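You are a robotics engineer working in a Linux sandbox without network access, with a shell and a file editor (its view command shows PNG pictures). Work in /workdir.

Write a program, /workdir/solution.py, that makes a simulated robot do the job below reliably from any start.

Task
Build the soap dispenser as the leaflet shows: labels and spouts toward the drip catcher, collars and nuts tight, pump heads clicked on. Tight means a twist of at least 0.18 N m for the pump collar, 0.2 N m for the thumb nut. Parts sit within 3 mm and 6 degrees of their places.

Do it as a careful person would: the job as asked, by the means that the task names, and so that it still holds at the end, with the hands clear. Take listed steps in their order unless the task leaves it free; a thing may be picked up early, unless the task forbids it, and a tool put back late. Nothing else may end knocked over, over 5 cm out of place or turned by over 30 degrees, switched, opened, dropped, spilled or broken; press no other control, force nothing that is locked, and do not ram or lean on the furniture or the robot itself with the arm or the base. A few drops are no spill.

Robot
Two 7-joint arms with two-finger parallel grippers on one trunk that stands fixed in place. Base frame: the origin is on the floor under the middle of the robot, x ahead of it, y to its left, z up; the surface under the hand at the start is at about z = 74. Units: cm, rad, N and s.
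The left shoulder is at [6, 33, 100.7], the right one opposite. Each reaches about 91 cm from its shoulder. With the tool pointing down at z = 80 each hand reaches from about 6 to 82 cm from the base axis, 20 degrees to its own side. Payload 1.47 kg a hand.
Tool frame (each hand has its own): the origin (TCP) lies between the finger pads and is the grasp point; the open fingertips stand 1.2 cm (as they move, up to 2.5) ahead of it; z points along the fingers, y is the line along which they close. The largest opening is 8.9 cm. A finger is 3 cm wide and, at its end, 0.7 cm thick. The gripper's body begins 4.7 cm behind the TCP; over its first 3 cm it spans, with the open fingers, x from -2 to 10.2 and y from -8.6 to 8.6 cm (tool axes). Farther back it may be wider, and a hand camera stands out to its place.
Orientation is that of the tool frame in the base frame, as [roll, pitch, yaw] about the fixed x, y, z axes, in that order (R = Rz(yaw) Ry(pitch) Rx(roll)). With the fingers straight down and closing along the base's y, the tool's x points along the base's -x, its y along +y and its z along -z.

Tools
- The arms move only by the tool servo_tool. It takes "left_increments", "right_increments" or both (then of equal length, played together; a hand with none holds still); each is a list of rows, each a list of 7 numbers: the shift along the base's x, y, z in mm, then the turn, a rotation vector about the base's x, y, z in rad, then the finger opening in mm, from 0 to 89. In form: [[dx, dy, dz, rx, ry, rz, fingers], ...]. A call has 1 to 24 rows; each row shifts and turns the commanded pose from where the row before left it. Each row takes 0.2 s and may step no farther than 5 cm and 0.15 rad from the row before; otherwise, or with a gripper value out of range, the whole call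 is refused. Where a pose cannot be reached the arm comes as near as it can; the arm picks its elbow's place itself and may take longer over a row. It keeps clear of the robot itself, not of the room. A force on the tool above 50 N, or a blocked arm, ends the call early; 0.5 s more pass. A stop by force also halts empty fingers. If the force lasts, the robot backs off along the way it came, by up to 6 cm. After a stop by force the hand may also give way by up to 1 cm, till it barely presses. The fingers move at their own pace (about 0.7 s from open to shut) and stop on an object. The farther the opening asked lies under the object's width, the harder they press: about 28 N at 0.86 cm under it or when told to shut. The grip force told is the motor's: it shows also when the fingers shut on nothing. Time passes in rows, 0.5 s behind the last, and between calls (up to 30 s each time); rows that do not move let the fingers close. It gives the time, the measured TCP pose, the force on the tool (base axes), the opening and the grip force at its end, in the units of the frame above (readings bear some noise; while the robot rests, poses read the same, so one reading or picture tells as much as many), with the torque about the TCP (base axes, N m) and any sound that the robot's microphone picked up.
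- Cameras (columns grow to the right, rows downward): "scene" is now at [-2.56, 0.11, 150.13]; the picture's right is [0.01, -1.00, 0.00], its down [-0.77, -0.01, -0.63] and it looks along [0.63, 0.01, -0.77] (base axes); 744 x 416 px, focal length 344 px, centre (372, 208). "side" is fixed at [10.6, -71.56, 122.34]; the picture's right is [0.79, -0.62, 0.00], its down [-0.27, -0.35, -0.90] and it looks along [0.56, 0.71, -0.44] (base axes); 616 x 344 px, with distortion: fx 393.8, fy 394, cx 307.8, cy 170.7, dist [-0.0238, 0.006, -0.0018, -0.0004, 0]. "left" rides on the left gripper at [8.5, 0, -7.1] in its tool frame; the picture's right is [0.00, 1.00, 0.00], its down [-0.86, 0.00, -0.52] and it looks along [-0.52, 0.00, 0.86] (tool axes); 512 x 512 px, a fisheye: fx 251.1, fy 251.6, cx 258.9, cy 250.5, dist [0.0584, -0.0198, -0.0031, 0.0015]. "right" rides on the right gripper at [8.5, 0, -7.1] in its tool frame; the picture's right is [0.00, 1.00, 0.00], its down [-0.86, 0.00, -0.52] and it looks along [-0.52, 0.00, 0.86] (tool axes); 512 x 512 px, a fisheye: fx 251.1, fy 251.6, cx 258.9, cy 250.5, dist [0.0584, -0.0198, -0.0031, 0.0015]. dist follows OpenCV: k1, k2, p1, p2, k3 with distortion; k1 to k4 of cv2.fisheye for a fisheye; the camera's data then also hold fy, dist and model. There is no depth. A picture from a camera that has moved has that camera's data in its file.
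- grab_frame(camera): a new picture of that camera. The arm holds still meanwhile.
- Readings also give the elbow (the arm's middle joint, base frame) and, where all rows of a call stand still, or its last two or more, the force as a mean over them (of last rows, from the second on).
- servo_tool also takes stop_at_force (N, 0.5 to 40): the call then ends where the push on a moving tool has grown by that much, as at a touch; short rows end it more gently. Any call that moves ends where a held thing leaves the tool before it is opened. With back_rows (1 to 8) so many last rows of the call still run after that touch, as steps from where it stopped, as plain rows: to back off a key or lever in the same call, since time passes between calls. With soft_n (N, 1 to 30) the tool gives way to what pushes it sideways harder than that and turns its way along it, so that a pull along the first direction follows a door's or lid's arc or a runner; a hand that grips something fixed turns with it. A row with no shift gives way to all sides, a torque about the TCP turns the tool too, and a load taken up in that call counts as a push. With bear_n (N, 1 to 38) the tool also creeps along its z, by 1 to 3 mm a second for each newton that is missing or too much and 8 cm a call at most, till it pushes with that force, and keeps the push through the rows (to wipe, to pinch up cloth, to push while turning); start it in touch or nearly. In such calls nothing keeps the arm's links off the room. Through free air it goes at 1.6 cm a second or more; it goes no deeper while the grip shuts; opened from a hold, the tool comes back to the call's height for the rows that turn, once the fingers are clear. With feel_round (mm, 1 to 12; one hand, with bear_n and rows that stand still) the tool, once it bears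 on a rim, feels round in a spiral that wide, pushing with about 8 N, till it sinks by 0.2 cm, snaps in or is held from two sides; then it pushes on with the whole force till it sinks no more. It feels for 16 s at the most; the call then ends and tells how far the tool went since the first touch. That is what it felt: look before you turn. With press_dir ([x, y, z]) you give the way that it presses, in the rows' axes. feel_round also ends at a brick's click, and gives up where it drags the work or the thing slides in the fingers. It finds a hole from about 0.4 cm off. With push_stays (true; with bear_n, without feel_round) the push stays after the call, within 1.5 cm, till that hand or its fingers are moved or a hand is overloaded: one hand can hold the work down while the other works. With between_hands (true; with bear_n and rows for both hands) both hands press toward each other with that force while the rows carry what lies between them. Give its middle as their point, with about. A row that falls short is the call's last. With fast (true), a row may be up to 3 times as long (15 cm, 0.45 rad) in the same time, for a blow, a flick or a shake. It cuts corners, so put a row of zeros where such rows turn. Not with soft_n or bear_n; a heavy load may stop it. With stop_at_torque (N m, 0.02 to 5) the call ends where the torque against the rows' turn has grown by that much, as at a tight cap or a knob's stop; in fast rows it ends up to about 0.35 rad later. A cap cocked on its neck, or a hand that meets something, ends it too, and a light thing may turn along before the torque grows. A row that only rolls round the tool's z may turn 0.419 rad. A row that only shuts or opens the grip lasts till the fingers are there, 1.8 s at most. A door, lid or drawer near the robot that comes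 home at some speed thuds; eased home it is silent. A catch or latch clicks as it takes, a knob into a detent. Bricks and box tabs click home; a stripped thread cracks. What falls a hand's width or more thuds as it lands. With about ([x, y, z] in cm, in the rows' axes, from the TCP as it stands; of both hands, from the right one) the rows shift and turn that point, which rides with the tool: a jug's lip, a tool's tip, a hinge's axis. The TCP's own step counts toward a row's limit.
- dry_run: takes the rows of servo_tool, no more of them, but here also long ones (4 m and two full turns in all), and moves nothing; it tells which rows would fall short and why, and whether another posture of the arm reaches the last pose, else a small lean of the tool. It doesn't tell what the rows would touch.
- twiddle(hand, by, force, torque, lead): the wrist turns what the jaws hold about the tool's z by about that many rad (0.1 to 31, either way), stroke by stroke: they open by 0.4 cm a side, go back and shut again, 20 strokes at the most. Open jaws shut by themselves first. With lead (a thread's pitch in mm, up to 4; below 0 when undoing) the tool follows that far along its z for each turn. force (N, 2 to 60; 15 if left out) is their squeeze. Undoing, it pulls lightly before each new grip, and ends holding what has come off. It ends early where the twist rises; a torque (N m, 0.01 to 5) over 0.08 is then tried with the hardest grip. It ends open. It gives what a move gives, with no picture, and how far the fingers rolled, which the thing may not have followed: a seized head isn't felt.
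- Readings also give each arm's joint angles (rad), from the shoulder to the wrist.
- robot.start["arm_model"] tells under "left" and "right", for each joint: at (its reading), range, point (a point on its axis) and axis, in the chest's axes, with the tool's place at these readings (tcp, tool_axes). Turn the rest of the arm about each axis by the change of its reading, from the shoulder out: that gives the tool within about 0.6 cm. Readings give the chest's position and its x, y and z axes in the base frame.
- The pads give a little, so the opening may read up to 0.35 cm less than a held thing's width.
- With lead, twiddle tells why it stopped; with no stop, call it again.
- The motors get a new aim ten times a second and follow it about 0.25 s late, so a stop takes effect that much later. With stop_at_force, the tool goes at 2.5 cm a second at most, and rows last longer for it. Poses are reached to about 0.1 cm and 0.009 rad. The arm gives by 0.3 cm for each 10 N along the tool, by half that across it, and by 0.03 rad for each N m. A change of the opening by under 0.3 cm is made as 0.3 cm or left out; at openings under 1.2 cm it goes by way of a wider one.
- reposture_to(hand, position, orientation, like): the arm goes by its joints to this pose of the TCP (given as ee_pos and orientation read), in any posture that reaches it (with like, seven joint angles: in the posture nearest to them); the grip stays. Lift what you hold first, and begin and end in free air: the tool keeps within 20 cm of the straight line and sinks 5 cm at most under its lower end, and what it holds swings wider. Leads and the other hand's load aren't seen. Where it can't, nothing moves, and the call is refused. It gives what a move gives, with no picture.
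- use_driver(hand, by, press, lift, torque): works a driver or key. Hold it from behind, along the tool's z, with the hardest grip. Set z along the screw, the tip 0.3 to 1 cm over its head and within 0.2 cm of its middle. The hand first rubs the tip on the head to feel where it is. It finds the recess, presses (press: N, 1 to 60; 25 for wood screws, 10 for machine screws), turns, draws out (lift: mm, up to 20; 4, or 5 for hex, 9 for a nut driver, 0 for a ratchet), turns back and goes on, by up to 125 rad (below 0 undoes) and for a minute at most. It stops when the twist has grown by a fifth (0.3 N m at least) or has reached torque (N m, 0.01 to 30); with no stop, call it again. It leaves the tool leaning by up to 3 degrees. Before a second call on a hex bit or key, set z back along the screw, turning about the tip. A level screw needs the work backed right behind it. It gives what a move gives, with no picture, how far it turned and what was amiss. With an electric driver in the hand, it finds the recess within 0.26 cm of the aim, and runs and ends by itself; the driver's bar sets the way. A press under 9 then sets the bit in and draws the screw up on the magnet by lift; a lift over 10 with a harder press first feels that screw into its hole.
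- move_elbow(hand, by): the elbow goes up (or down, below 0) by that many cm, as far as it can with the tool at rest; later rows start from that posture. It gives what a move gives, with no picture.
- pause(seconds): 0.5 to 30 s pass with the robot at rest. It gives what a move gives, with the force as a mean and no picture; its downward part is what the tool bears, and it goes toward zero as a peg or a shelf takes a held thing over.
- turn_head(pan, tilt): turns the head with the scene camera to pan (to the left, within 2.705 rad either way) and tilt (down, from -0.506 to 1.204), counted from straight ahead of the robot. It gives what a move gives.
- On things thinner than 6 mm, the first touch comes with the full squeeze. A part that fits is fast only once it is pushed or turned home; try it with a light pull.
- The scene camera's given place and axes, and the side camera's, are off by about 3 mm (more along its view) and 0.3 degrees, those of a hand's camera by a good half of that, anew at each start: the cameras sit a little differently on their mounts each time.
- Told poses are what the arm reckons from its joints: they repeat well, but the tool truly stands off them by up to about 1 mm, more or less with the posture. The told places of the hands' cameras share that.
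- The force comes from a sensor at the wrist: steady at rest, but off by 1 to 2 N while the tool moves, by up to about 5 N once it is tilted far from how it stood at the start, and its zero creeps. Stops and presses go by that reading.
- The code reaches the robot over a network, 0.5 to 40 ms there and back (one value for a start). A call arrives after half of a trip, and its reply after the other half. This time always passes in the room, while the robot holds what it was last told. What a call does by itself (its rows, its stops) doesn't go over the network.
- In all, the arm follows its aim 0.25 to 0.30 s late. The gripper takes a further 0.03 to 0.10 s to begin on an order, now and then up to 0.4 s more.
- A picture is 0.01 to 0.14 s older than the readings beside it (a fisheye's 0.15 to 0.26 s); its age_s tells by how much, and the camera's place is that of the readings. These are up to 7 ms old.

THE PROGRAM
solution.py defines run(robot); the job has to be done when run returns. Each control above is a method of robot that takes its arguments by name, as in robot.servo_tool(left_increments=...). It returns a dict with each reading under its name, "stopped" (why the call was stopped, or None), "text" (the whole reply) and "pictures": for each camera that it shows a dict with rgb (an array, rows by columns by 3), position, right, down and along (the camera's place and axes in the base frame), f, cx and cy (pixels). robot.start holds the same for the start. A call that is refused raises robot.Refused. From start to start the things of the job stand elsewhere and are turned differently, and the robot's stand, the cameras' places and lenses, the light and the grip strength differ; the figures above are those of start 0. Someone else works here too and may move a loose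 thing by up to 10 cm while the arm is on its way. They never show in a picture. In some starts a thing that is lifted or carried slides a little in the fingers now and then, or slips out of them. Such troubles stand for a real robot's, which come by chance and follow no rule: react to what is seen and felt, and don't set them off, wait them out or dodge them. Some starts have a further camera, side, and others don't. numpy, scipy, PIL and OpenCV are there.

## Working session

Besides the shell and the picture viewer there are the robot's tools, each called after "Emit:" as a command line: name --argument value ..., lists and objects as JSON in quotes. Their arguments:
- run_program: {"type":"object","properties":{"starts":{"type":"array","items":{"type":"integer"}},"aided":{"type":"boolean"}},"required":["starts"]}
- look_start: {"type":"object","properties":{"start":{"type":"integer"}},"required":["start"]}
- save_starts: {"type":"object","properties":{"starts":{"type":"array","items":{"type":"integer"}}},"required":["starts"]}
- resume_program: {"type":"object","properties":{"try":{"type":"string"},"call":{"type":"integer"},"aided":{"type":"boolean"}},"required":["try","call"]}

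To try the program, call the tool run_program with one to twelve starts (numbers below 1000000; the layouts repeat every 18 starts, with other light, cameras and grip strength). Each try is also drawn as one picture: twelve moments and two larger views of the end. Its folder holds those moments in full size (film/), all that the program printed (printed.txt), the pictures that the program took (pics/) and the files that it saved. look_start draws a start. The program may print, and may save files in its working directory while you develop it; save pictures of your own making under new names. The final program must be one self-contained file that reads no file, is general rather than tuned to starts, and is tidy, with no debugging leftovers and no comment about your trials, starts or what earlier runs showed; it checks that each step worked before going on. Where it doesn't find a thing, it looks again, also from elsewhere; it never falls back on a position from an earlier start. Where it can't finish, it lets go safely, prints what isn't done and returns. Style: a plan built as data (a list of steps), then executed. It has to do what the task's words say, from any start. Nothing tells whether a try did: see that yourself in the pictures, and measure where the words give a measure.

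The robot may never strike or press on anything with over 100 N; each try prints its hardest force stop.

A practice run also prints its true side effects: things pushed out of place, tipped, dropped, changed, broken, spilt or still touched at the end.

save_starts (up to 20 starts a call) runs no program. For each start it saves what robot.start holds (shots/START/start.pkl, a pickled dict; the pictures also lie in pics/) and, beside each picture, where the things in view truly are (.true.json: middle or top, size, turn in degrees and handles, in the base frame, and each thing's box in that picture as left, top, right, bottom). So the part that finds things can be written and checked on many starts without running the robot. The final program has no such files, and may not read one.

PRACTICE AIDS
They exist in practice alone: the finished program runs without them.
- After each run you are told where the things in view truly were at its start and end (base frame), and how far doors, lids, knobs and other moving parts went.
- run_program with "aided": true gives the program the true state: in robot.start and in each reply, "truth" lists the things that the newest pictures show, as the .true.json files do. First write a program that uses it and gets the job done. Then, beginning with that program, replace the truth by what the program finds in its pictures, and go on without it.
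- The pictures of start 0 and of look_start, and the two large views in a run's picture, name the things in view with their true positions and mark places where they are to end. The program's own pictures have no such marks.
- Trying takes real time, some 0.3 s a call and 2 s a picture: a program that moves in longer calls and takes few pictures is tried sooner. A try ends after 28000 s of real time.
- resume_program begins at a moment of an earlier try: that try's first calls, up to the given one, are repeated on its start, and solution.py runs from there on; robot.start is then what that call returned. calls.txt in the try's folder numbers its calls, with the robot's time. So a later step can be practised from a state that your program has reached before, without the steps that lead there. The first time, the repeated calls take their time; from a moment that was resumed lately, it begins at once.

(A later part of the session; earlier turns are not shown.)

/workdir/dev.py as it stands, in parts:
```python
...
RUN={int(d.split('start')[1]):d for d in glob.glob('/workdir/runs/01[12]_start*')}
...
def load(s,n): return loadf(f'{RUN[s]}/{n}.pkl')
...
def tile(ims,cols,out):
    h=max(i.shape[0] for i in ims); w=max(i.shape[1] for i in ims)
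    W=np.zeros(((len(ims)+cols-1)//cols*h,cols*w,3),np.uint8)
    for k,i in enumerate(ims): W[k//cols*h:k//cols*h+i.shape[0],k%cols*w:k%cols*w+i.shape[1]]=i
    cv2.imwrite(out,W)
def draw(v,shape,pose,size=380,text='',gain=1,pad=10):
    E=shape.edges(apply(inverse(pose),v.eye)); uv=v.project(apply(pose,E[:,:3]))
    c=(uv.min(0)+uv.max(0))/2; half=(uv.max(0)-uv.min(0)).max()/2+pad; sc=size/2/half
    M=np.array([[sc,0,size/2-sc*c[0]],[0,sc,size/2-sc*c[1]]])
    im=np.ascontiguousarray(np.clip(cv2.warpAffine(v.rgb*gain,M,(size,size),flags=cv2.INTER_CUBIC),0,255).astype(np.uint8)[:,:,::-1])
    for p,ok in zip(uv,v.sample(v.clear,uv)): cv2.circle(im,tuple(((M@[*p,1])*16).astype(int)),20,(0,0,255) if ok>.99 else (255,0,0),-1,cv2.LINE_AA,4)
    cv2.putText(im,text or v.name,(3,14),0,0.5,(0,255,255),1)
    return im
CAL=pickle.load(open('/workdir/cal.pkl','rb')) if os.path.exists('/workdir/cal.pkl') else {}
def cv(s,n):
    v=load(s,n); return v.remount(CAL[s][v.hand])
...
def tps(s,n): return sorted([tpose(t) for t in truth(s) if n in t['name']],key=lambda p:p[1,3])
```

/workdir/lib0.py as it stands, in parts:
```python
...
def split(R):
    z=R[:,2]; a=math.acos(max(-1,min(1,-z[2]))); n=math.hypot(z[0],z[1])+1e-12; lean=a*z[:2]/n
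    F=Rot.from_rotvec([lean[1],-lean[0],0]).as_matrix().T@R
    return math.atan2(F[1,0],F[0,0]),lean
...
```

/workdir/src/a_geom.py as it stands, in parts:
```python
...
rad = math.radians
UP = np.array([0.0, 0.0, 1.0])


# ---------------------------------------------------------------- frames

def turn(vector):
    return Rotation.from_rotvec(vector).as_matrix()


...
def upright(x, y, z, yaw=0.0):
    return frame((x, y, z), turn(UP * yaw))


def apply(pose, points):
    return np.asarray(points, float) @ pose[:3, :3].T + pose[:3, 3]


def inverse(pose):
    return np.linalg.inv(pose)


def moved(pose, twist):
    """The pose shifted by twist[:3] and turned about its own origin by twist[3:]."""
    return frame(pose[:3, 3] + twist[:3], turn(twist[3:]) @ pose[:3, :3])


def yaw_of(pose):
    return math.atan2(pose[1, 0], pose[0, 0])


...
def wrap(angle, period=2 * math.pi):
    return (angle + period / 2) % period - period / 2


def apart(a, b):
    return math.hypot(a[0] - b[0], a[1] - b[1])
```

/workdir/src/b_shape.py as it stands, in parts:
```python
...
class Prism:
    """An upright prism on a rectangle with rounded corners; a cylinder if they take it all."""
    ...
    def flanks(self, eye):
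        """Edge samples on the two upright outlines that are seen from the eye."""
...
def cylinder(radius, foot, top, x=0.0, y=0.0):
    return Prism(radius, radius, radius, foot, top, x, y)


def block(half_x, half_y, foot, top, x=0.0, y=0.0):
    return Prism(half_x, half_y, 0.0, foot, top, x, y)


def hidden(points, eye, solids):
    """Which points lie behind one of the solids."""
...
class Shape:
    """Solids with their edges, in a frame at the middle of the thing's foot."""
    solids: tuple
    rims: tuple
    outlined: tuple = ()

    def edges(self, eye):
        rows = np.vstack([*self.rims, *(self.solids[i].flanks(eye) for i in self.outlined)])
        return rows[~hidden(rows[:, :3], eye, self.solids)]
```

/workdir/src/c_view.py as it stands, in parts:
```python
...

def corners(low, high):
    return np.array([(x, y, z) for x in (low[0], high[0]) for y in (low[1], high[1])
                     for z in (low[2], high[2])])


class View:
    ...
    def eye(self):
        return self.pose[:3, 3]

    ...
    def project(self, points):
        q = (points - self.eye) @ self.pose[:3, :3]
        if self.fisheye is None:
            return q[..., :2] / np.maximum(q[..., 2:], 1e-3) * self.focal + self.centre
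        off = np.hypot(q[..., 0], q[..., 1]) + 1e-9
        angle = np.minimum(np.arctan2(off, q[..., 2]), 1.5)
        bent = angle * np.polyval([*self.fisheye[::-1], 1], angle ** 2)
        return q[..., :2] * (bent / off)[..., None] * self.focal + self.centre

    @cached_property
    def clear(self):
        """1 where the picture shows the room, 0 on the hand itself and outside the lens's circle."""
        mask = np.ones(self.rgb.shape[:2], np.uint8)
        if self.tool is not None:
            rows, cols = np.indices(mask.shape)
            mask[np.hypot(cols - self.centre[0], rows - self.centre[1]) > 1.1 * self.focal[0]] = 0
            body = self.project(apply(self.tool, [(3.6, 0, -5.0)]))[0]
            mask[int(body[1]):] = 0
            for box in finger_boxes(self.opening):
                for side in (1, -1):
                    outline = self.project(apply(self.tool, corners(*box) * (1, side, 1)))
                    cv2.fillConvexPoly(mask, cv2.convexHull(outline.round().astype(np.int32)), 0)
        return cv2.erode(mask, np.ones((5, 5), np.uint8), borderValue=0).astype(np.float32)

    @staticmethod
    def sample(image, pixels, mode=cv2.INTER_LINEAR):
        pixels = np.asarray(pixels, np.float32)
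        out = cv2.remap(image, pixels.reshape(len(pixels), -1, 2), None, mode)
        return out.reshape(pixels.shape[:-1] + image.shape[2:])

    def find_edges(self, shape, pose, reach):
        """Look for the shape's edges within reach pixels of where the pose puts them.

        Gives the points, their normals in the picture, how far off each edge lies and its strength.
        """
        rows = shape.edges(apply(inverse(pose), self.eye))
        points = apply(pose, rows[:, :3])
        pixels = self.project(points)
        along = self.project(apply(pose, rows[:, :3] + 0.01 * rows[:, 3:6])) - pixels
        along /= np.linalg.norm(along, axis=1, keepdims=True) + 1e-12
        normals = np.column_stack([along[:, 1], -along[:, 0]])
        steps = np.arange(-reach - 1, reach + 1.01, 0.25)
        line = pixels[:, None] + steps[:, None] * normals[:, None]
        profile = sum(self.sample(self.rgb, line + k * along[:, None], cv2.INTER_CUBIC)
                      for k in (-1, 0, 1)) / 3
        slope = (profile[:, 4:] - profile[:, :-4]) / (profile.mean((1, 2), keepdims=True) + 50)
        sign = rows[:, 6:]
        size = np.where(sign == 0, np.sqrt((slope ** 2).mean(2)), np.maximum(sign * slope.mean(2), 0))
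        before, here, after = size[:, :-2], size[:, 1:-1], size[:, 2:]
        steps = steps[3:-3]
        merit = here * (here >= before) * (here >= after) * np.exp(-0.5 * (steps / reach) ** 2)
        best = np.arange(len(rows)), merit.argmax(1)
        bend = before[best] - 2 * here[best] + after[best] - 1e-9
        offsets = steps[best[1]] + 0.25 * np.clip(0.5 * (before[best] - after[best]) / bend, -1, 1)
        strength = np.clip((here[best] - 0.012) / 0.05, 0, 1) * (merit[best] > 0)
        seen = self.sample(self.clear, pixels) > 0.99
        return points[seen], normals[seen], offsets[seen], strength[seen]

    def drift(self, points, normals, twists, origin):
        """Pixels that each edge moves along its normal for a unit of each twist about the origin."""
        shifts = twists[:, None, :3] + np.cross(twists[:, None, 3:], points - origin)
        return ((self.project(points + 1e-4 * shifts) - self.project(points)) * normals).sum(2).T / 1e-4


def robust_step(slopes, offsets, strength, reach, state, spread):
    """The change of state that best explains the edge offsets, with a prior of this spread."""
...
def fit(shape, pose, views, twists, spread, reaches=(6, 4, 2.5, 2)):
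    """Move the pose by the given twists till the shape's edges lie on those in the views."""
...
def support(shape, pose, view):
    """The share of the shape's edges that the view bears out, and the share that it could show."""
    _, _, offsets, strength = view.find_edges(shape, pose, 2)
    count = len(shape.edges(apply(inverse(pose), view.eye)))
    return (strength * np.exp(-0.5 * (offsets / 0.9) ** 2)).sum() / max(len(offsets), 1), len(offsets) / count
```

View /workdir/v/a.png

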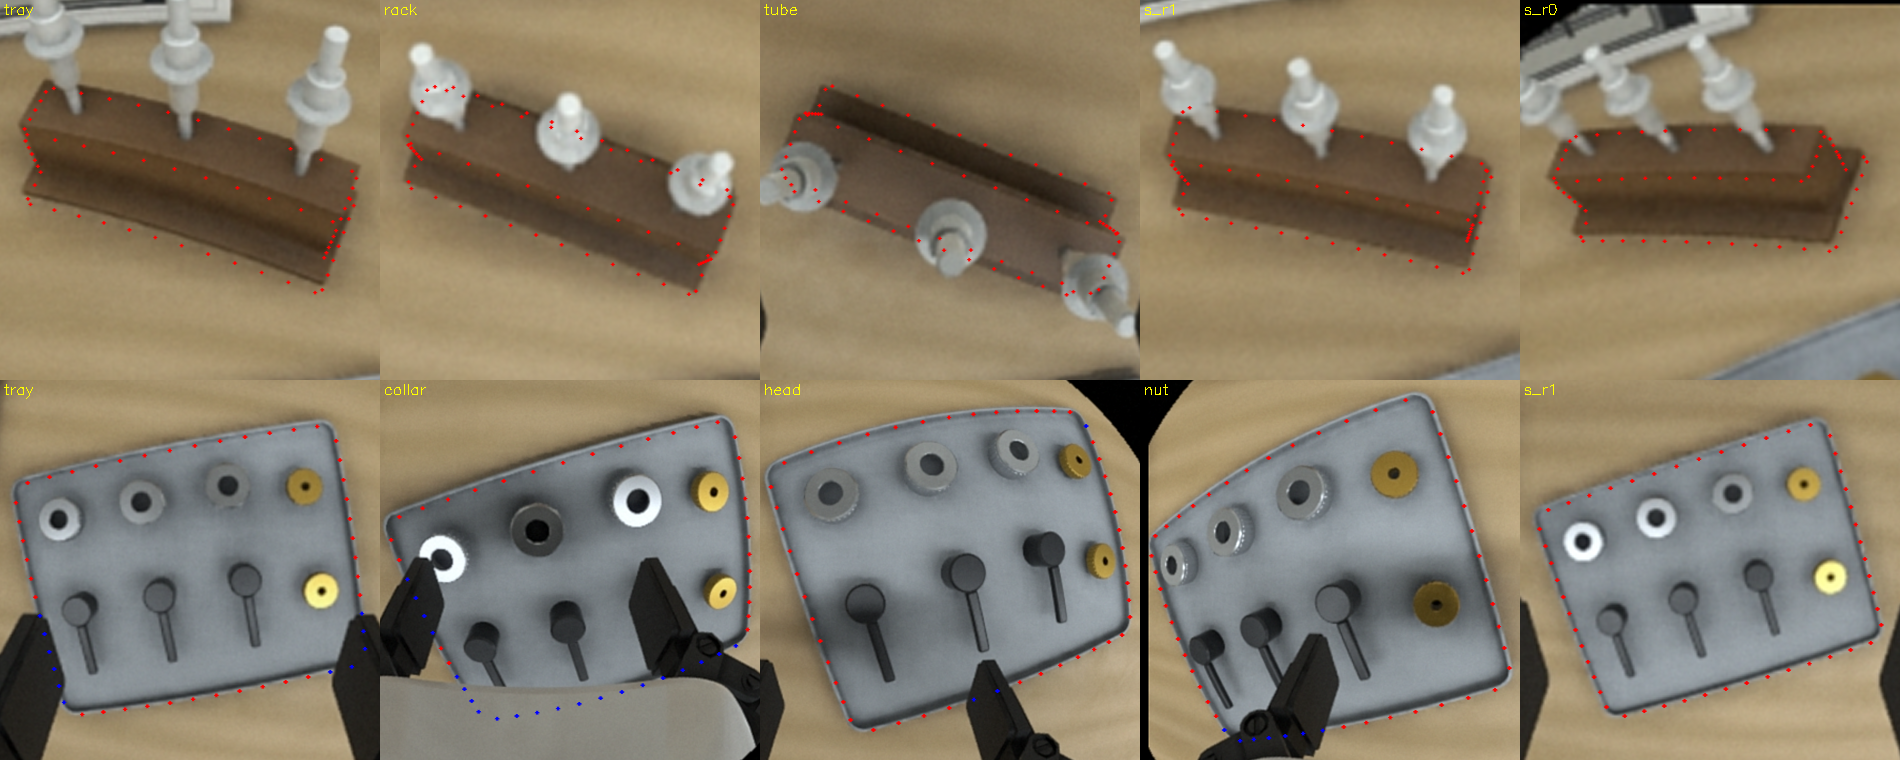

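```bash
cd /workdir; cat > src/d_parts.py <<'EOF'


# ---------------------------------------------------------------- the things of the job (cm)

TABLE = 74.0
TRAY_FLOOR = 0.4
PITCH = 7.0
POST_Y = 12.5
WELL_X = -6.1
POCKET_FLOOR = 1.2


@dataclass(frozen=True)
class Tint:
    """Ranges of brightness, redness and blueness, as logs against the table's wood."""
    light: tuple
    red: tuple = (-0.21, -0.12)
    blue: tuple = (0.2, 0.38)

    def likeness(self, colours):
        low, high = np.array([self.light, self.red, self.blue]).T
        excess = np.maximum(np.maximum(low - colours, colours - high), 0) / (0.2, 0.05, 0.07)
        return np.exp(-(excess ** 2).sum(-1))


BROWN = Tint((-1.3, -0.55), (0.25, 0.45), (-0.45, -0.05))
CREAM = Tint((0.0, 0.5), (-0.14, -0.09), (0.1, 0.19))
GREEN = Tint((-1.1, -0.1), (-0.7, -0.35), (-0.1, 0.15))
GOLD = Tint((-1.1, 0.7), (-0.2, 0.12), (-0.9, -0.2))
PALE = Tint((-0.05, 0.9))
GREY = Tint((-0.8, 0.9))
DARK = Tint((-1.8, -0.15), blue=(0.2, 0.45))


@dataclass(frozen=True, eq=False)
class Kind:
    """What a thing looks like. Face and beside are points on its top and just off it."""
    shape: Shape
    tint: Tint
    face: np.ndarray
    beside: np.ndarray
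    period: float
    cell: float = 0.3

    @property
    def twists(self):
        return np.eye(6)[[0, 1, 5] if self.period else [0, 1]]

    @property
    def radius(self):
        return max(math.hypot(abs(s.x) + s.half_x, abs(s.y) + s.half_y) if s.corner < s.half_x
                   else math.hypot(s.x, s.y) + s.corner for s in self.shape.solids)


def spots(z, *prisms):
    return np.vstack([prism.rim(z)[:, :3] for prism in prisms])


def base_kind():
    pockets = [block(2.77, 2.77, 0, 3.2, 0, k * PITCH) for k in (-1, 0, 1)]
    plate = block(6.25, 14.5, 0, POCKET_FLOOR, -2.75)
    well, wall = block(2.1, 10.1, 0, 1.8, WELL_X), block(2.5, 10.55, 0, 1.8, WELL_X)
    posts = [cylinder(radius, 0, top, 0, y) for y in (-POST_Y, POST_Y)
             for radius, top in ((0.7, 10.55), (0.3, 12.65))]
    shape = Shape((block(3.2, 10.2, 0, 3.2), plate, wall, *posts),
                  (*(pocket.rim(3.2, -1) for pocket in pockets), well.rim(1.8, -1), wall.rim(1.8, 1),
                   plate.rim(POCKET_FLOOR, -1)))
    face = spots(POCKET_FLOOR, block(1, 9, 0, 0, WELL_X), *(block(5, 0.8, 0, 0, -2.75, y) for y in (-13, 13)))
    return Kind(shape, DARK, face, spots(POCKET_FLOOR, block(8, 16, 0, 0, -2.75)), 2 * math.pi)


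def leaflet_kind(half_width=21.0, length=31.0, lean=rad(25)):
    sheet = block(length / 2, half_width, 0, 0, length / 2).rim(0, 1)
    slope = turn((0, lean - math.pi / 2, 0))
    rim = np.column_stack([sheet[:, :3] @ slope.T, sheet[:, 3:6] @ slope.T, sheet[:, 6]])
    back = length * math.sin(lean) + 8
    stairs = [block((back - front) / 2, half_width, 0, (front + 1) / math.tan(lean), (back + front) / 2)
              for front in np.arange(0.2, back - 8)]
    return Kind(Shape(tuple(stairs), (rim,), solid=False), PALE,
                spots(0, block(0.4, half_width - 1, 0, 0, 1.2)),
                spots(0, block(0.4, half_width - 1, 0, 0, -1.2),
                      *(block(1, 0.5, 0, 0, 1, side * (half_width + 2)) for side in (-1, 1))), 2 * math.pi)


def tray_kind():
    walls = [block(0.15, 13, 0, 1.4, x) for x in (-9.85, 9.85)]
    walls += [block(10, 0.15, 0, 1.4, 0, y) for y in (-12.85, 12.85)]
    shape = Shape((block(10, 13, 0, TRAY_FLOOR), *walls),
                  (Prism(10.05, 13.05, 1, 0, 0).rim(1.45), Prism(9.7, 12.7, 1, 0, 0).rim(1.45, -1)))
    return Kind(shape, GREY, spots(1, block(9, 12, 0, 0)), spots(1, block(11, 14, 0, 0)), math.pi)


def bottle_kind(tint):
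    body, neck = Prism(2.67, 2.67, 0.45, 0, 9.2), cylinder(1.25, 9.2, 11.0)
    rims = body.rim(9.0), body.rim(0.45), neck.rim(11.0), cylinder(0.63, 0, 0).rim(11.0, -1)
    return Kind(Shape((replace(body, top=9.0), neck), rims, (0, 1)), tint,
                spots(9.1, block(2.1, 2.1, 0, 0)), spots(9.1, block(3.5, 3.5, 0, 0)), math.pi / 2)


def tube_kind():
    stem, body, flange = cylinder(0.4, 11.3, 13.5), cylinder(0.7, 9.8, 11.3), cylinder(1.22, 9.5, 9.8)
    shape = Shape((stem, body, flange, cylinder(0.58, 6.7, 9.5), cylinder(0.28, 0, 6.7)),
                  (stem.rim(13.5), body.rim(11.3), flange.rim(9.8)), (0, 1, 3))
    return Kind(shape, PALE, spots(9.8, cylinder(0.9, 0, 0)), spots(9.8, cylinder(1.8, 0, 0)), 0, 0.15)


def ring_kind(tint, radius, foot, top, hole):
    ring = cylinder(radius, foot, top)
    shape = Shape((ring, cylinder(hole + 0.3, 0, top)),
                  (ring.rim(top), ring.rim(foot), cylinder(hole, 0, 0).rim(top)), (0,))
    return Kind(shape, tint, spots(top, cylinder((radius + hole) / 2, 0, 0)),
                spots(top, cylinder(radius + 0.6, 0, 0)), 0, 0.15)


def head_kind():
    cap, spout = cylinder(1.18, 0, 2.1), block(2.0, 0.35, 1.55, 2.0, -3.2)
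    shape = Shape((cap, spout), (cap.rim(2.1), cap.rim(0), spout.rim(2.0), spout.rim(1.55)), (0,))
    return Kind(shape, DARK, spots(2.0, cylinder(0.7, 0, 0), block(1.7, 0.1, 0, 0, -3.2)),
                spots(2.0, block(3.9, 1.8, 0, 0, -2)), 2 * math.pi, 0.15)


def bar_kind():
    plate = block(2.5, 14.0, 0, 0.9)
    holes = [cylinder(1.76, 0, 0, 0, k * PITCH) for k in (-1, 0, 1)]
    holes += [cylinder(0.34, 0, 0, 0, y) for y in (-POST_Y, POST_Y)]
    shape = Shape((plate,), (plate.rim(0.9), plate.rim(0), *(hole.rim(0.9) for hole in holes)))
    return Kind(shape, GREY, spots(0.9, *(block(1.6, 0.8, 0, 0, 0, y) for y in (-10.5, -3.5, 3.5, 10.5))),
                spots(0.9, block(3.4, 14.9, 0, 0)), math.pi)


def catcher_kind():
    dish = block(2.0, 10.0, 0, 1.6)
    shape = Shape((dish,), (dish.rim(1.6, 1), dish.rim(0), block(1.74, 9.75, 0, 0).rim(1.6, -1)))
    return Kind(shape, PALE, spots(1.6, block(0.8, 8.8, 0, 0)), spots(1.6, block(3.0, 11.0, 0, 0)), math.pi)


BASE, LEAFLET, TRAY = base_kind(), leaflet_kind(), tray_kind()
SHAMPOO, CONDITIONER, BODY_WASH = BOTTLES = tuple(map(bottle_kind, (BROWN, CREAM, GREEN)))
CATCHER, TUBE, BAR, HEAD = catcher_kind(), tube_kind(), bar_kind(), head_kind()
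COLLAR, NUT = ring_kind(GREY, 1.59, 0, 1.7, 0.75), ring_kind(GOLD, 1.32, 0.45, 1.4, 0.33)
EOF
python - <<'EOF'
import re
p='/workdir/src/b_shape.py'; s=open(p).read()
s=s.replace('''    outlined: tuple = ()

    def edges(self, eye):
        rows = np.vstack([*self.rims, *(self.solids[i].flanks(eye) for i in self.outlined)])
        return rows[~hidden(rows[:, :3], eye, self.solids)]
''','''    outlined: tuple = ()
    solid: bool = True

    def edges(self, eye):
        rows = np.vstack([*self.rims, *(self.solids[i].flanks(eye) for i in self.outlined)])
        return rows[~hidden(rows[:, :3], eye, self.solids)] if self.solid else rows
''')
open(p,'w').write(s)
p='/workdir/src/c_view.py'; s=open(p).read()
s=s.replace('''    @staticmethod
    def sample(''','''    @cached_property
    def colours(self):
        """Brightness, redness and blueness of each pixel, as logs against the table's wood."""
        logs = np.log(self.rgb + 4)
        image = np.dstack([logs.mean(2), logs[..., 0] - logs[..., 1], logs[..., 2] - logs[..., 1]])
        pixels = self.project(grid(BENCH, 1.5, TABLE))
        found = self.sample(image, pixels)[self.sample(self.clear, pixels) > 0.99]
        wood = np.median(found, 0)
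        for _ in range(3):
            off = np.linalg.norm(found[:, 1:] - wood[1:], axis=1)
            wood = np.median(found[off <= max(0.12, np.percentile(off, 20))], 0)
        return image - wood

    def worth(self, points):
        """How much the view tells of level faces at these points: about 1 from 30 cm above."""
        sight = self.eye - points
        return (self.sample(self.clear, self.project(points))
                * 900 * np.maximum(sight[..., 2], 0) / np.linalg.norm(sight, axis=-1) ** 3)

    @staticmethod
    def sample(''')
s=s.replace('''def corners(low''','''def grid(area, cell, z):
    """Points at height z that cover the area (least x, most x, least y, most y)."""
    xs, ys = np.meshgrid(np.arange(*area[:2], cell), np.arange(*area[2:], cell), indexing="ij")
    return np.dstack([xs, ys, np.full_like(xs, z)])


def corners(low''')
open(p,'w').write(s)
p='/workdir/src/a_geom.py'; s=open(p).read()
s=s.replace('''UP = np.array([0.0, 0.0, 1.0])
''','''UP = np.array([0.0, 0.0, 1.0])
TABLE = 74.0
BENCH = (22.0, 102.0, -72.0, 72.0)
''')
open(p,'w').write(s)
p='/workdir/src/d_parts.py'; s=open(p).read()
s=s.replace("TABLE = 74.0\n","")
open(p,'w').write(s)
EOF
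cat > src/e_find.py <<'EOF'


# ---------------------------------------------------------------- finding things

def around(point, half):
    return point[0] - half, point[0] + half, point[1] - half, point[1] + half


def chart(kind, views, points):
    """The views laid over the points: edge direction (as a doubled angle) and likeness of colour."""
    total, weights = np.zeros(points.shape[:2] + (3,)), np.full(points.shape[:2], 0.003)
    for view in views:
        weight = view.worth(points)
        if weight.max() > 0:
            image = cv2.GaussianBlur(view.sample(view.colours, view.project(points)), (0, 0), 0.6)
            along_x, along_y = np.gradient(image * (1, 2, 2), axis=(0, 1))
            power = (along_x ** 2 + along_y ** 2).sum(2) + 0.05 ** 2
            total += weight[..., None] * np.dstack([(along_y ** 2 - along_x ** 2).sum(2) / power,
                                                    -2 * (along_x * along_y).sum(2) / power,
                                                    kind.tint.likeness(image)])
            weights += weight
    return cv2.GaussianBlur((total / weights[..., None]).astype(np.float32), (0, 0), 0.7)


def stencil(kind, yaw):
    """The kernel that answers to a thing of this kind, so turned, in a chart."""
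    rims = np.vstack(kind.shape.rims)
    rims = rims[np.abs(rims[:, 2] - kind.face[0, 2]) < 0.7]
    half = int(np.abs(np.hypot(*np.vstack([rims[:, :2], kind.beside[:, :2]]).T)).max() / kind.cell) + 2
    kernel = np.zeros((2 * half + 1, 2 * half + 1, 3), np.float32)
    doubled = 2 * (np.arctan2(rims[:, 4], rims[:, 3]) + yaw)
    for points, layer, weight in ((rims, 0, np.cos(doubled)), (rims, 1, np.sin(doubled)),
                                  (kind.face, 2, 0.8), (kind.beside, 2, -0.4)):
        cells = (points[:, :3] @ turn(UP * yaw).T / kind.cell).round().astype(int) + half
        np.add.at(kernel, (cells[:, 0], cells[:, 1], layer), weight / len(points))
    return kernel


def suspects(kind, views, area, z, count, yaws=None):
    """The likeliest poses in the area of a thing of this kind with its foot at z."""
    if yaws is None:
        yaws = np.arange(0, kind.period, 1.8 * kind.cell / kind.radius) if kind.period else [0.0]
    rim = int(kind.radius / kind.cell) + 8
    points = grid(np.add(area, np.array([-1, 1, -1, 1]) * rim * kind.cell), kind.cell, z + kind.face[0, 2])
    layers = cv2.split(chart(kind, views, points))
    points = points[rim:-rim, rim:-rim]
    best, turned = np.full(points.shape[:2], -1.0), np.zeros(points.shape[:2])
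    for yaw in yaws:
        answer = sum(cv2.filter2D(layer, -1, kernel) for layer, kernel
                     in zip(layers, cv2.split(stencil(kind, yaw))))[rim:-rim, rim:-rim]
        turned[answer > best] = yaw
        best = np.maximum(best, answer)
    poses = []
    while len(poses) < count and best.max() > 0.1:
        peak = np.unravel_index(best.argmax(), best.shape)
        poses.append(upright(*points[peak][:2], z, turned[peak]))
        best[np.linalg.norm(points - points[peak], axis=2) < 2] = -1
    return poses


def examine(kind, pose, view, reaches=(6, 4, 2.5, 2)):
    """Fit the thing in one view. Gives how well it is borne out (0 to 1), the share seen and the pose."""
    pose = fit(kind.shape, pose, [view], kind.twists, (0.7, 0.7, 0.1)[:len(kind.twists)], reaches)
    edges, share = support(kind.shape, pose, view)
    pixels = view.project(apply(pose, kind.face))
    seen = view.sample(view.clear, pixels) > 0.99
    colour = kind.tint.likeness(view.sample(view.colours, pixels))[seen].mean() if seen.any() else 0.0
    return edges * (0.5 + 0.5 * min(1.0, colour / 0.6)) * min(1.0, share / 0.5), share, pose


def find(kind, views, area, z, count=5, yaws=None):
    """Suspects, each fitted in the views that show it best, as (merit, pose) with the best first."""
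    found = []
    for pose in suspects(kind, views, area, z, count, yaws):
        worth = [view.worth(apply(pose, kind.face)).mean() for view in views]
        tries = [examine(kind, pose, views[i]) for i in np.argsort(worth)[::-1][:3] if worth[i] > 0.3 * max(worth)]
        if tries:
            best = max(tries, key=lambda t: t[0])
            found.append(((best[0] + np.mean([t[0] for t in tries])) / 2, best[2]))
    return sorted(found, key=lambda f: -f[0])
EOF
cat > t5.py <<'EOF'
from dev import *
from multiprocessing import Pool
cv2.setNumThreads(1)
SV=['s_scene','s_l0','s_l1','s_l2','s_r0','s_r1','s_r2']
def job(s):
    vs=[load(s,n) for n in SV]; out=[]
    for n,k,z in (('base',BASE,74),('shampoo',SHAMPOO,74),('conditioner',CONDITIONER,74),('body',BODY_WASH,74),('catcher',CATCHER,74),('bar',BAR,74),('tube',TUBE,74.6),('collar',COLLAR,74.4),('nut',NUT,74.4),('head',HEAD,74.4)):
        t=time.time(); T=[CAL[s]['base']] if n=='base' else tps(s,n)
        F=find(k,vs,BENCH if n!='head' else (35,65,-60,0),z,len(T)+4)
        good=[];bad=[0]
        for m,p in F:
            e=min((apart(p[:3,3],q[:3,3]),abs(wrap(yaw_of(p)-yaw_of(q),k.period or 1e-6))*57.3) for q in T)
            (good if e[0]<1 and e[1]<8 else bad).append((m,*e) if e[0]<1 and e[1]<8 else m)
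        out.append((n,len(good)>=len(T),min([g[0] for g in good] or [0]),max(bad),max([g[1] for g in good] or [0]),max([g[2] for g in good] or [0]),time.time()-t))
    return out
if __name__=='__main__':
    R=Pool(2).map(job,sorted(RUN))
    for i in range(len(R[0])):
        A=np.array([r[i][1:] for r in R],float); print(R[0][i][0],'found',int(A[:,0].sum()),'err',A[:,3].max().round(2),A[:,4].max().round(1),'t',A[:,5].mean().round(1)); print('  ',A[:,1].round(2)); print('  ',A[:,2].round(2))
EOF
time python t5.py
```

```text
base found 15 err 0.94 0.3 t 8.8
   [0.95 0.92 0.84 0.91 0.89 0.94 0.92 0.8  0.61 0.91 0.92 0.79 0.94 0.78 0.9 ]
   [0.56 0.55 0.48 0.56 0.52 0.6  0.56 0.54 0.54 0.62 0.53 0.51 0.55 0.53 0.57]
shampoo found 15 err 0.7 3.0 t 0.7
   [0.84 0.86 0.78 0.84 0.86 0.84 0.87 0.78 0.87 0.89 0.8  0.9  0.87 0.84 0.8 ]
   [0.42 0.44 0.43 0.4  0.45 0.44 0.45 0.41 0.44 0.42 0.48 0.47 0.45 0.44 0.44]
conditioner found 15 err 0.75 1.9 t 0.7
   [0.81 0.69 0.86 0.71 0.91 0.88 0.89 0.82 0.87 0.84 0.95 0.94 0.91 0.88 0.88]
   [0.42 0.43 0.41 0.46 0.44 0.42 0.43 0.4  0.44 0.44 0.4  0.45 0.43 0.42 0.42]
body found 15 err 0.72 3.8 t 0.7
   [0.84 0.8  0.82 0.81 0.89 0.8  0.75 0.79 0.83 0.82 0.79 0.83 0.84 0.74 0.85]
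   [0.42 0.44 0.43 0.42 0.45 0.44 0.45 0.41 0.44 0.46 0.48 0.47 0.45 0.44 0.44]
catcher found 15 err 0.51 0.6 t 1.8
   [0.69 0.88 0.68 0.81 0.88 0.71 0.81 0.79 0.91 0.88 0.83 0.77 0.78 0.82 0.65]
   [0.49 0.6  0.52 0.49 0.63 0.42 0.63 0.69 0.58 0.62 0.54 0.53 0.5  0.55 0.59]
bar found 15 err 0.63 0.6 t 3.0
   [0.94 0.95 0.86 0.87 0.93 0.95 0.95 0.83 0.93 0.93 0.9  0.94 0.93 0.9  0.92]
   [0.6  0.62 0.53 0.63 0.57 0.73 0.63 0.57 0.57 0.6  0.61 0.73 0.63 0.59 0.63]
tube found 15 err 0.78 0.0 t 1.6
   [0.81 0.8  0.8  0.82 0.79 0.85 0.84 0.85 0.83 0.78 0.84 0.81 0.87 0.85 0.83]
   [0.52 0.51 0.55 0.41 0.54 0.47 0.54 0.57 0.51 0.5  0.52 0.51 0.54 0.74 0.58]
collar found 15 err 0.56 0.0 t 1.6
   [0.66 0.81 0.8  0.74 0.79 0.84 0.72 0.77 0.77 0.7  0.78 0.85 0.78 0.76 0.85]
   [0.44 0.54 0.46 0.49 0.61 0.46 0.54 0.55 0.42 0.44 0.65 0.51 0.48 0.55 0.43]
nut found 15 err 0.67 0.0 t 1.6
   [0.89 0.86 0.84 0.87 0.88 0.85 0.86 0.83 0.85 0.89 0.88 0.83 0.84 0.87 0.85]
   [0.3  0.47 0.3  0.31 0.28 0.3  0.33 0.34 0.3  0.36 0.38 0.56 0.32 0.31 0.34]
head found 15 err 0.46 2.0 t 2.9
   [0.85 0.85 0.82 0.84 0.83 0.87 0.85 0.85 0.89 0.85 0.85 0.89 0.86 0.86 0.85]
   [0.48 0.45 0.44 0.52 0.43 0.42 0.58 0.46 0.47 0.48 0.47 0.45 0.56 0.44 0.47]
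real	3m8.439s
user	5m43.159s
sys	0m5.623s
```

```bash
cd /workdir; ls src; python - <<'EOF'
p='/workdir/src/c_view.py'; s=open(p).read()
old=s[s.index("        profile = sum(self.sample"):s.index("        sign = rows[:, 6:]")]
new='''        left, middle, right = (self.sample(self.rgb, line + k * along[:, None], cv2.INTER_CUBIC)
                               for k in (-1, 0, 1))
        profile = (left + middle + right) / 3
        level = profile.mean((1, 2), keepdims=True) + 50
        slope = (profile[:, 4:] - profile[:, :-4]) / level
        askew = np.sqrt((((right - left) / (2 * level))[:, 3:-3] ** 2).mean(2))
'''
s=s.replace(old,new)
s=s.replace("strength = np.clip((here[best] - 0.012) / 0.05, 0, 1) * (merit[best] > 0)",
"strength = (np.clip((here[best] - 0.012) / 0.05, 0, 1) * (merit[best] > 0)\n                    / (1 + (2 * askew[best] / (here[best] + 0.02)) ** 4))")
open(p,'w').write(s)
p='/workdir/src/e_find.py'; s=open(p).read()
s=s.replace("(0.5 + 0.5 * min(1.0, colour / 0.6))","(0.35 + 0.65 * min(1.0, colour / 0.7))")
open(p,'w').write(s)
EOF
cat > t6.py <<'EOF'
from dimfit import *
cs=[];ims=[]
for s in sorted(RUN):
    vs=[cv(s,n) for n in ['s_scene','s_l0','s_l1','s_l2','s_r0','s_r1','s_r2','c_l0','c_r0','rack']]
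    b=CAL[s]['base']; t=time.time()
    F=find(LEAFLET,vs,(b[0,3]+6,b[0,3]+34,b[1,3]-30,b[1,3]+30),74,4,np.radians(np.arange(-30,30,1.5)))
    G=find(TRAY,vs,(35,80,-65,5),74,3)
    p=F[0][1]; print(s,np.round([f[0] for f in F],2),(p[:2,3]-b[:2,3]).round(1),round(yaw_of(p)*57.3,1),np.round([f[0] for f in G],2),G[0][1][:2,3].round(1),round(time.time()-t,1))
    ims.append(draw(vs[0],LEAFLET.shape,p,380,str(s))); cs+=[(v,p) for v in vs]
tile(ims,5,'v/a.png'); pickle.dump([(v.name,p) for v,p in cs],open('leaf.pkl','wb'))
EOF
python t6.py
```

```text
a_geom.py
b_shape.py
c_view.py
d_parts.py
e_find.py
1 [0.68 0.51 0.5  0.48] [21.5  0.6] 2.4 [0.62 0.47 0.41] [ 48.3 -43.1] 3.8
2 [0.58 0.49 0.45 0.4 ] [15.5  0.3] 0.2 [0.63 0.43 0.29] [ 49.5 -31. ] 3.3
3 [0.69 0.49 0.49 0.49] [20.9 -6.4] 0.8 [0.66 0.41 0.35] [ 52. -25.] 2.7
4 [0.72 0.52 0.5  0.45] [19.  -7.9] 1.3 [0.63 0.52 0.4 ] [ 52.6 -40. ] 2.8
5 [0.68 0.51 0.49 0.47] [19.4 -4.9] -2.1 [0.67 0.41 0.37] [ 51.8 -23.3] 2.6
6 [0.83 0.56 0.51 0.5 ] [17.  -6.8] 1.5 [0.62 0.38 0.32] [ 49.3 -44.4] 3.5
7 [0.67 0.52 0.5  0.5 ] [18.5 -7.3] -5.9 [0.66 0.44 0.43] [ 55.9 -38.9] 2.8
8 [0.64 0.54 0.47 0.39] [19.9 -4.1] -3.1 [0.66 0.49 0.44] [ 55.6 -20.7] 3.3
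9 [0.73 0.54 0.5  0.48] [19.7  3.5] 6.3 [0.7  0.47 0.45] [ 55.7 -33.3] 3.4
10 [0.71 0.55 0.51 0.49] [19.6 -9.2] 5.6 [0.68 0.45 0.33] [ 51.5 -27.6] 3.0
11 [0.7  0.54 0.51 0.49] [19.8 -7.2] -4.9 [0.7  0.41 0.28] [ 56.3 -26.4] 2.7
14 [0.66 0.53 0.53 0.52] [16. -3.] -5.0 [0.62 0.57 0.41] [ 49.1 -32.9] 2.7
15 [0.56 0.41 0.36 0.35] [19.8 -1. ] 0.9 [0.67 0.46 0.35] [ 56.1 -31.2] 2.7
16 [0.72 0.53 0.5  0.47] [21.1  1.9] -0.4 [0.66 0.42 0.38] [ 54.2 -30.5] 3.3
17 [0.73 0.51 0.5  0.47] [ 16.7 -11.2] -2.0 [0.65 0.41 0.29] [ 48.5 -30. ] 3.5
```

View /workdir/v/a.png

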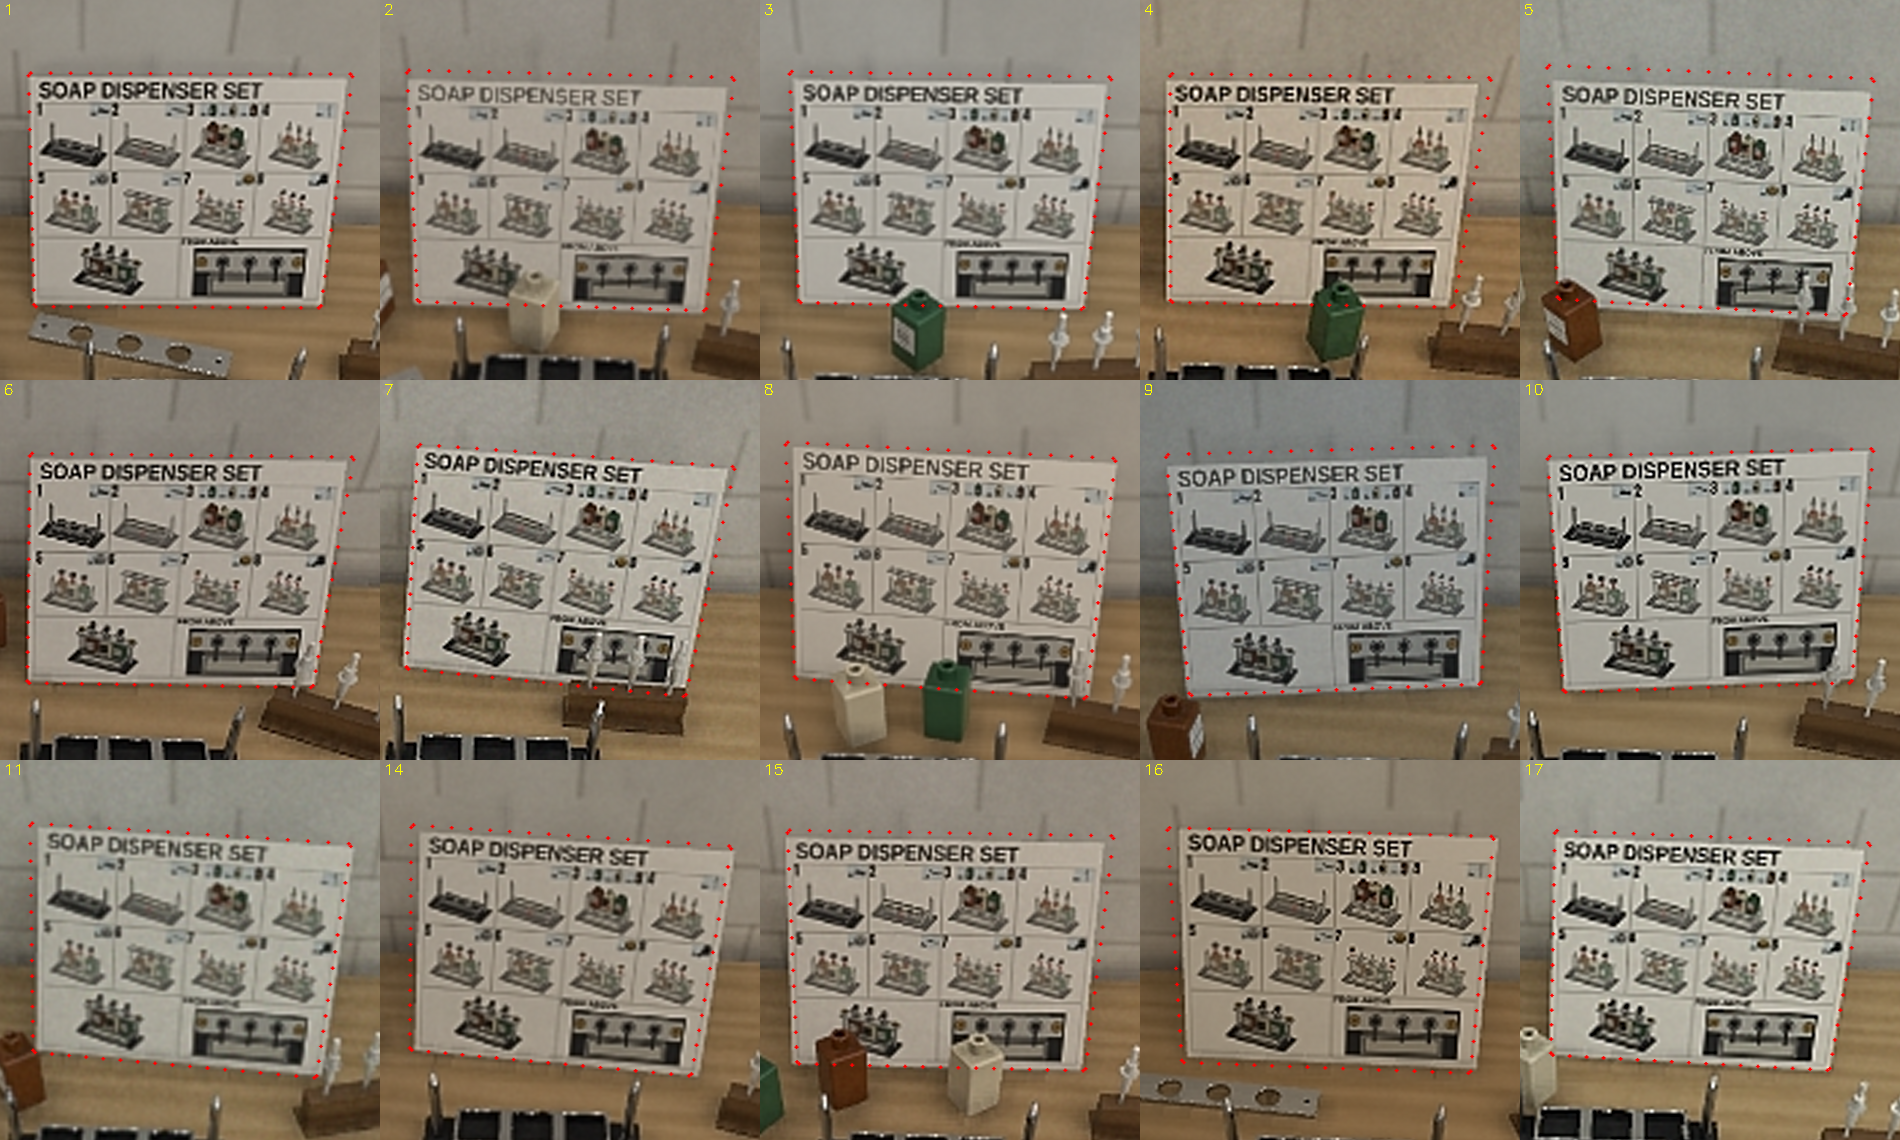

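```bash
cd /workdir; cat > t7.py <<'EOF'
from dev import *
L=pickle.load(open('leaf.pkl','rb')); n=10
data=[([cv(s,nm) for nm,_ in L[i*n:i*n+n]],L[i*n][1]) for i,s in enumerate(sorted(RUN))]
def build(P):
    k=leaflet_kind(P[0],P[1],P[2]); r=k.shape.rims[0].copy(); r[:,2]+=P[3]; return Shape((),(r,),solid=False)
P=np.array([21,31,rad(25),0.]); tw=np.eye(6)[[0,1,5]]
for it in range(7):
    S=build(P); J=[];r=[];w=[];sup=[]
    for i,(vs,p) in enumerate(data):
        p=fit(S,p,vs,tw,[1,1,.05],(6,4,3)); data[i]=(vs,p)
        for v in vs:
            keep=v.sample(v.clear,v.project(apply(p,S.rims[0][:,:3])))>.99
            if keep.sum()<5: continue
            q,nn,o,s=v.find_edges(S,p,4 if it<4 else 2.5); A=np.zeros((len(o),4+3*len(data))); sup.append(support(S,p,v)[0])
            for k in range(4):
                R=build(P+1e-5*np.eye(4)[k]).rims[0]; A[:,k]=((v.project(apply(p,R[keep,:3]))-v.project(q))*nn).sum(1)/1e-5
            A[:,4+3*i:7+3*i]=v.drift(q,nn,tw,p[:3,3]); J.append(A);r.append(o);w.append(s)
    d=robust_step(np.vstack(J),np.concatenate(r),np.concatenate(w),4,np.zeros(A.shape[1]),np.ones(A.shape[1])); P=P+d[:4]; print(P,np.mean(sup))
    data=[(vs,moved(p,d[4+3*i:7+3*i]@tw)) for i,(vs,p) in enumerate(data)]
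EOF
python t7.py
cat > t8.py <<'EOF'
from dev import *
ims=[]
for s,n,k in ((2,'shampoo',SHAMPOO),(7,'conditioner',CONDITIONER),(3,'body',BODY_WASH),(9,'conditioner',CONDITIONER),(11,'body',BODY_WASH)):
    p=tps(s,n)[0]; best=None
    for f in glob.glob(RUN[s]+'/*.pkl'):
        if 'all_' in f: continue
        v=cv(s,os.path.basename(f)[:-4]); Y,Z=np.meshgrid(np.arange(3,-3,-.02),np.arange(10,-.5,-.02)); P=apply(p,np.dstack([Y*0-2.7,Y,Z])); d=apply(inverse(p),v.eye)-(-2.7,0,5)
        q=-d[0]/np.linalg.norm(d)**3*(v.sample(v.clear,v.project(P)).min())
        if best is None or q>best[0]: best=(q,v.sample(v.rgb,v.project(P)))
    ims.append(best[1].astype(np.uint8)[:,:,::-1])
tile(ims,5,'v/a.png')
EOF
python t8.py
```

```text
[21.026 29.917  0.516  0.554] 0.6410491461719677
[21.027 29.806  0.521  0.569] 0.8046162077657717
[21.027 29.786  0.522  0.57 ] 0.8057962394733958
[21.027 29.785  0.522  0.57 ] 0.8055903603837427
[21.027 29.824  0.522  0.57 ] 0.8050966170138018
[21.027 29.841  0.522  0.57 ] 0.8058284849643691
[21.027 29.844  0.522  0.57 ] 0.8059809297929239
```

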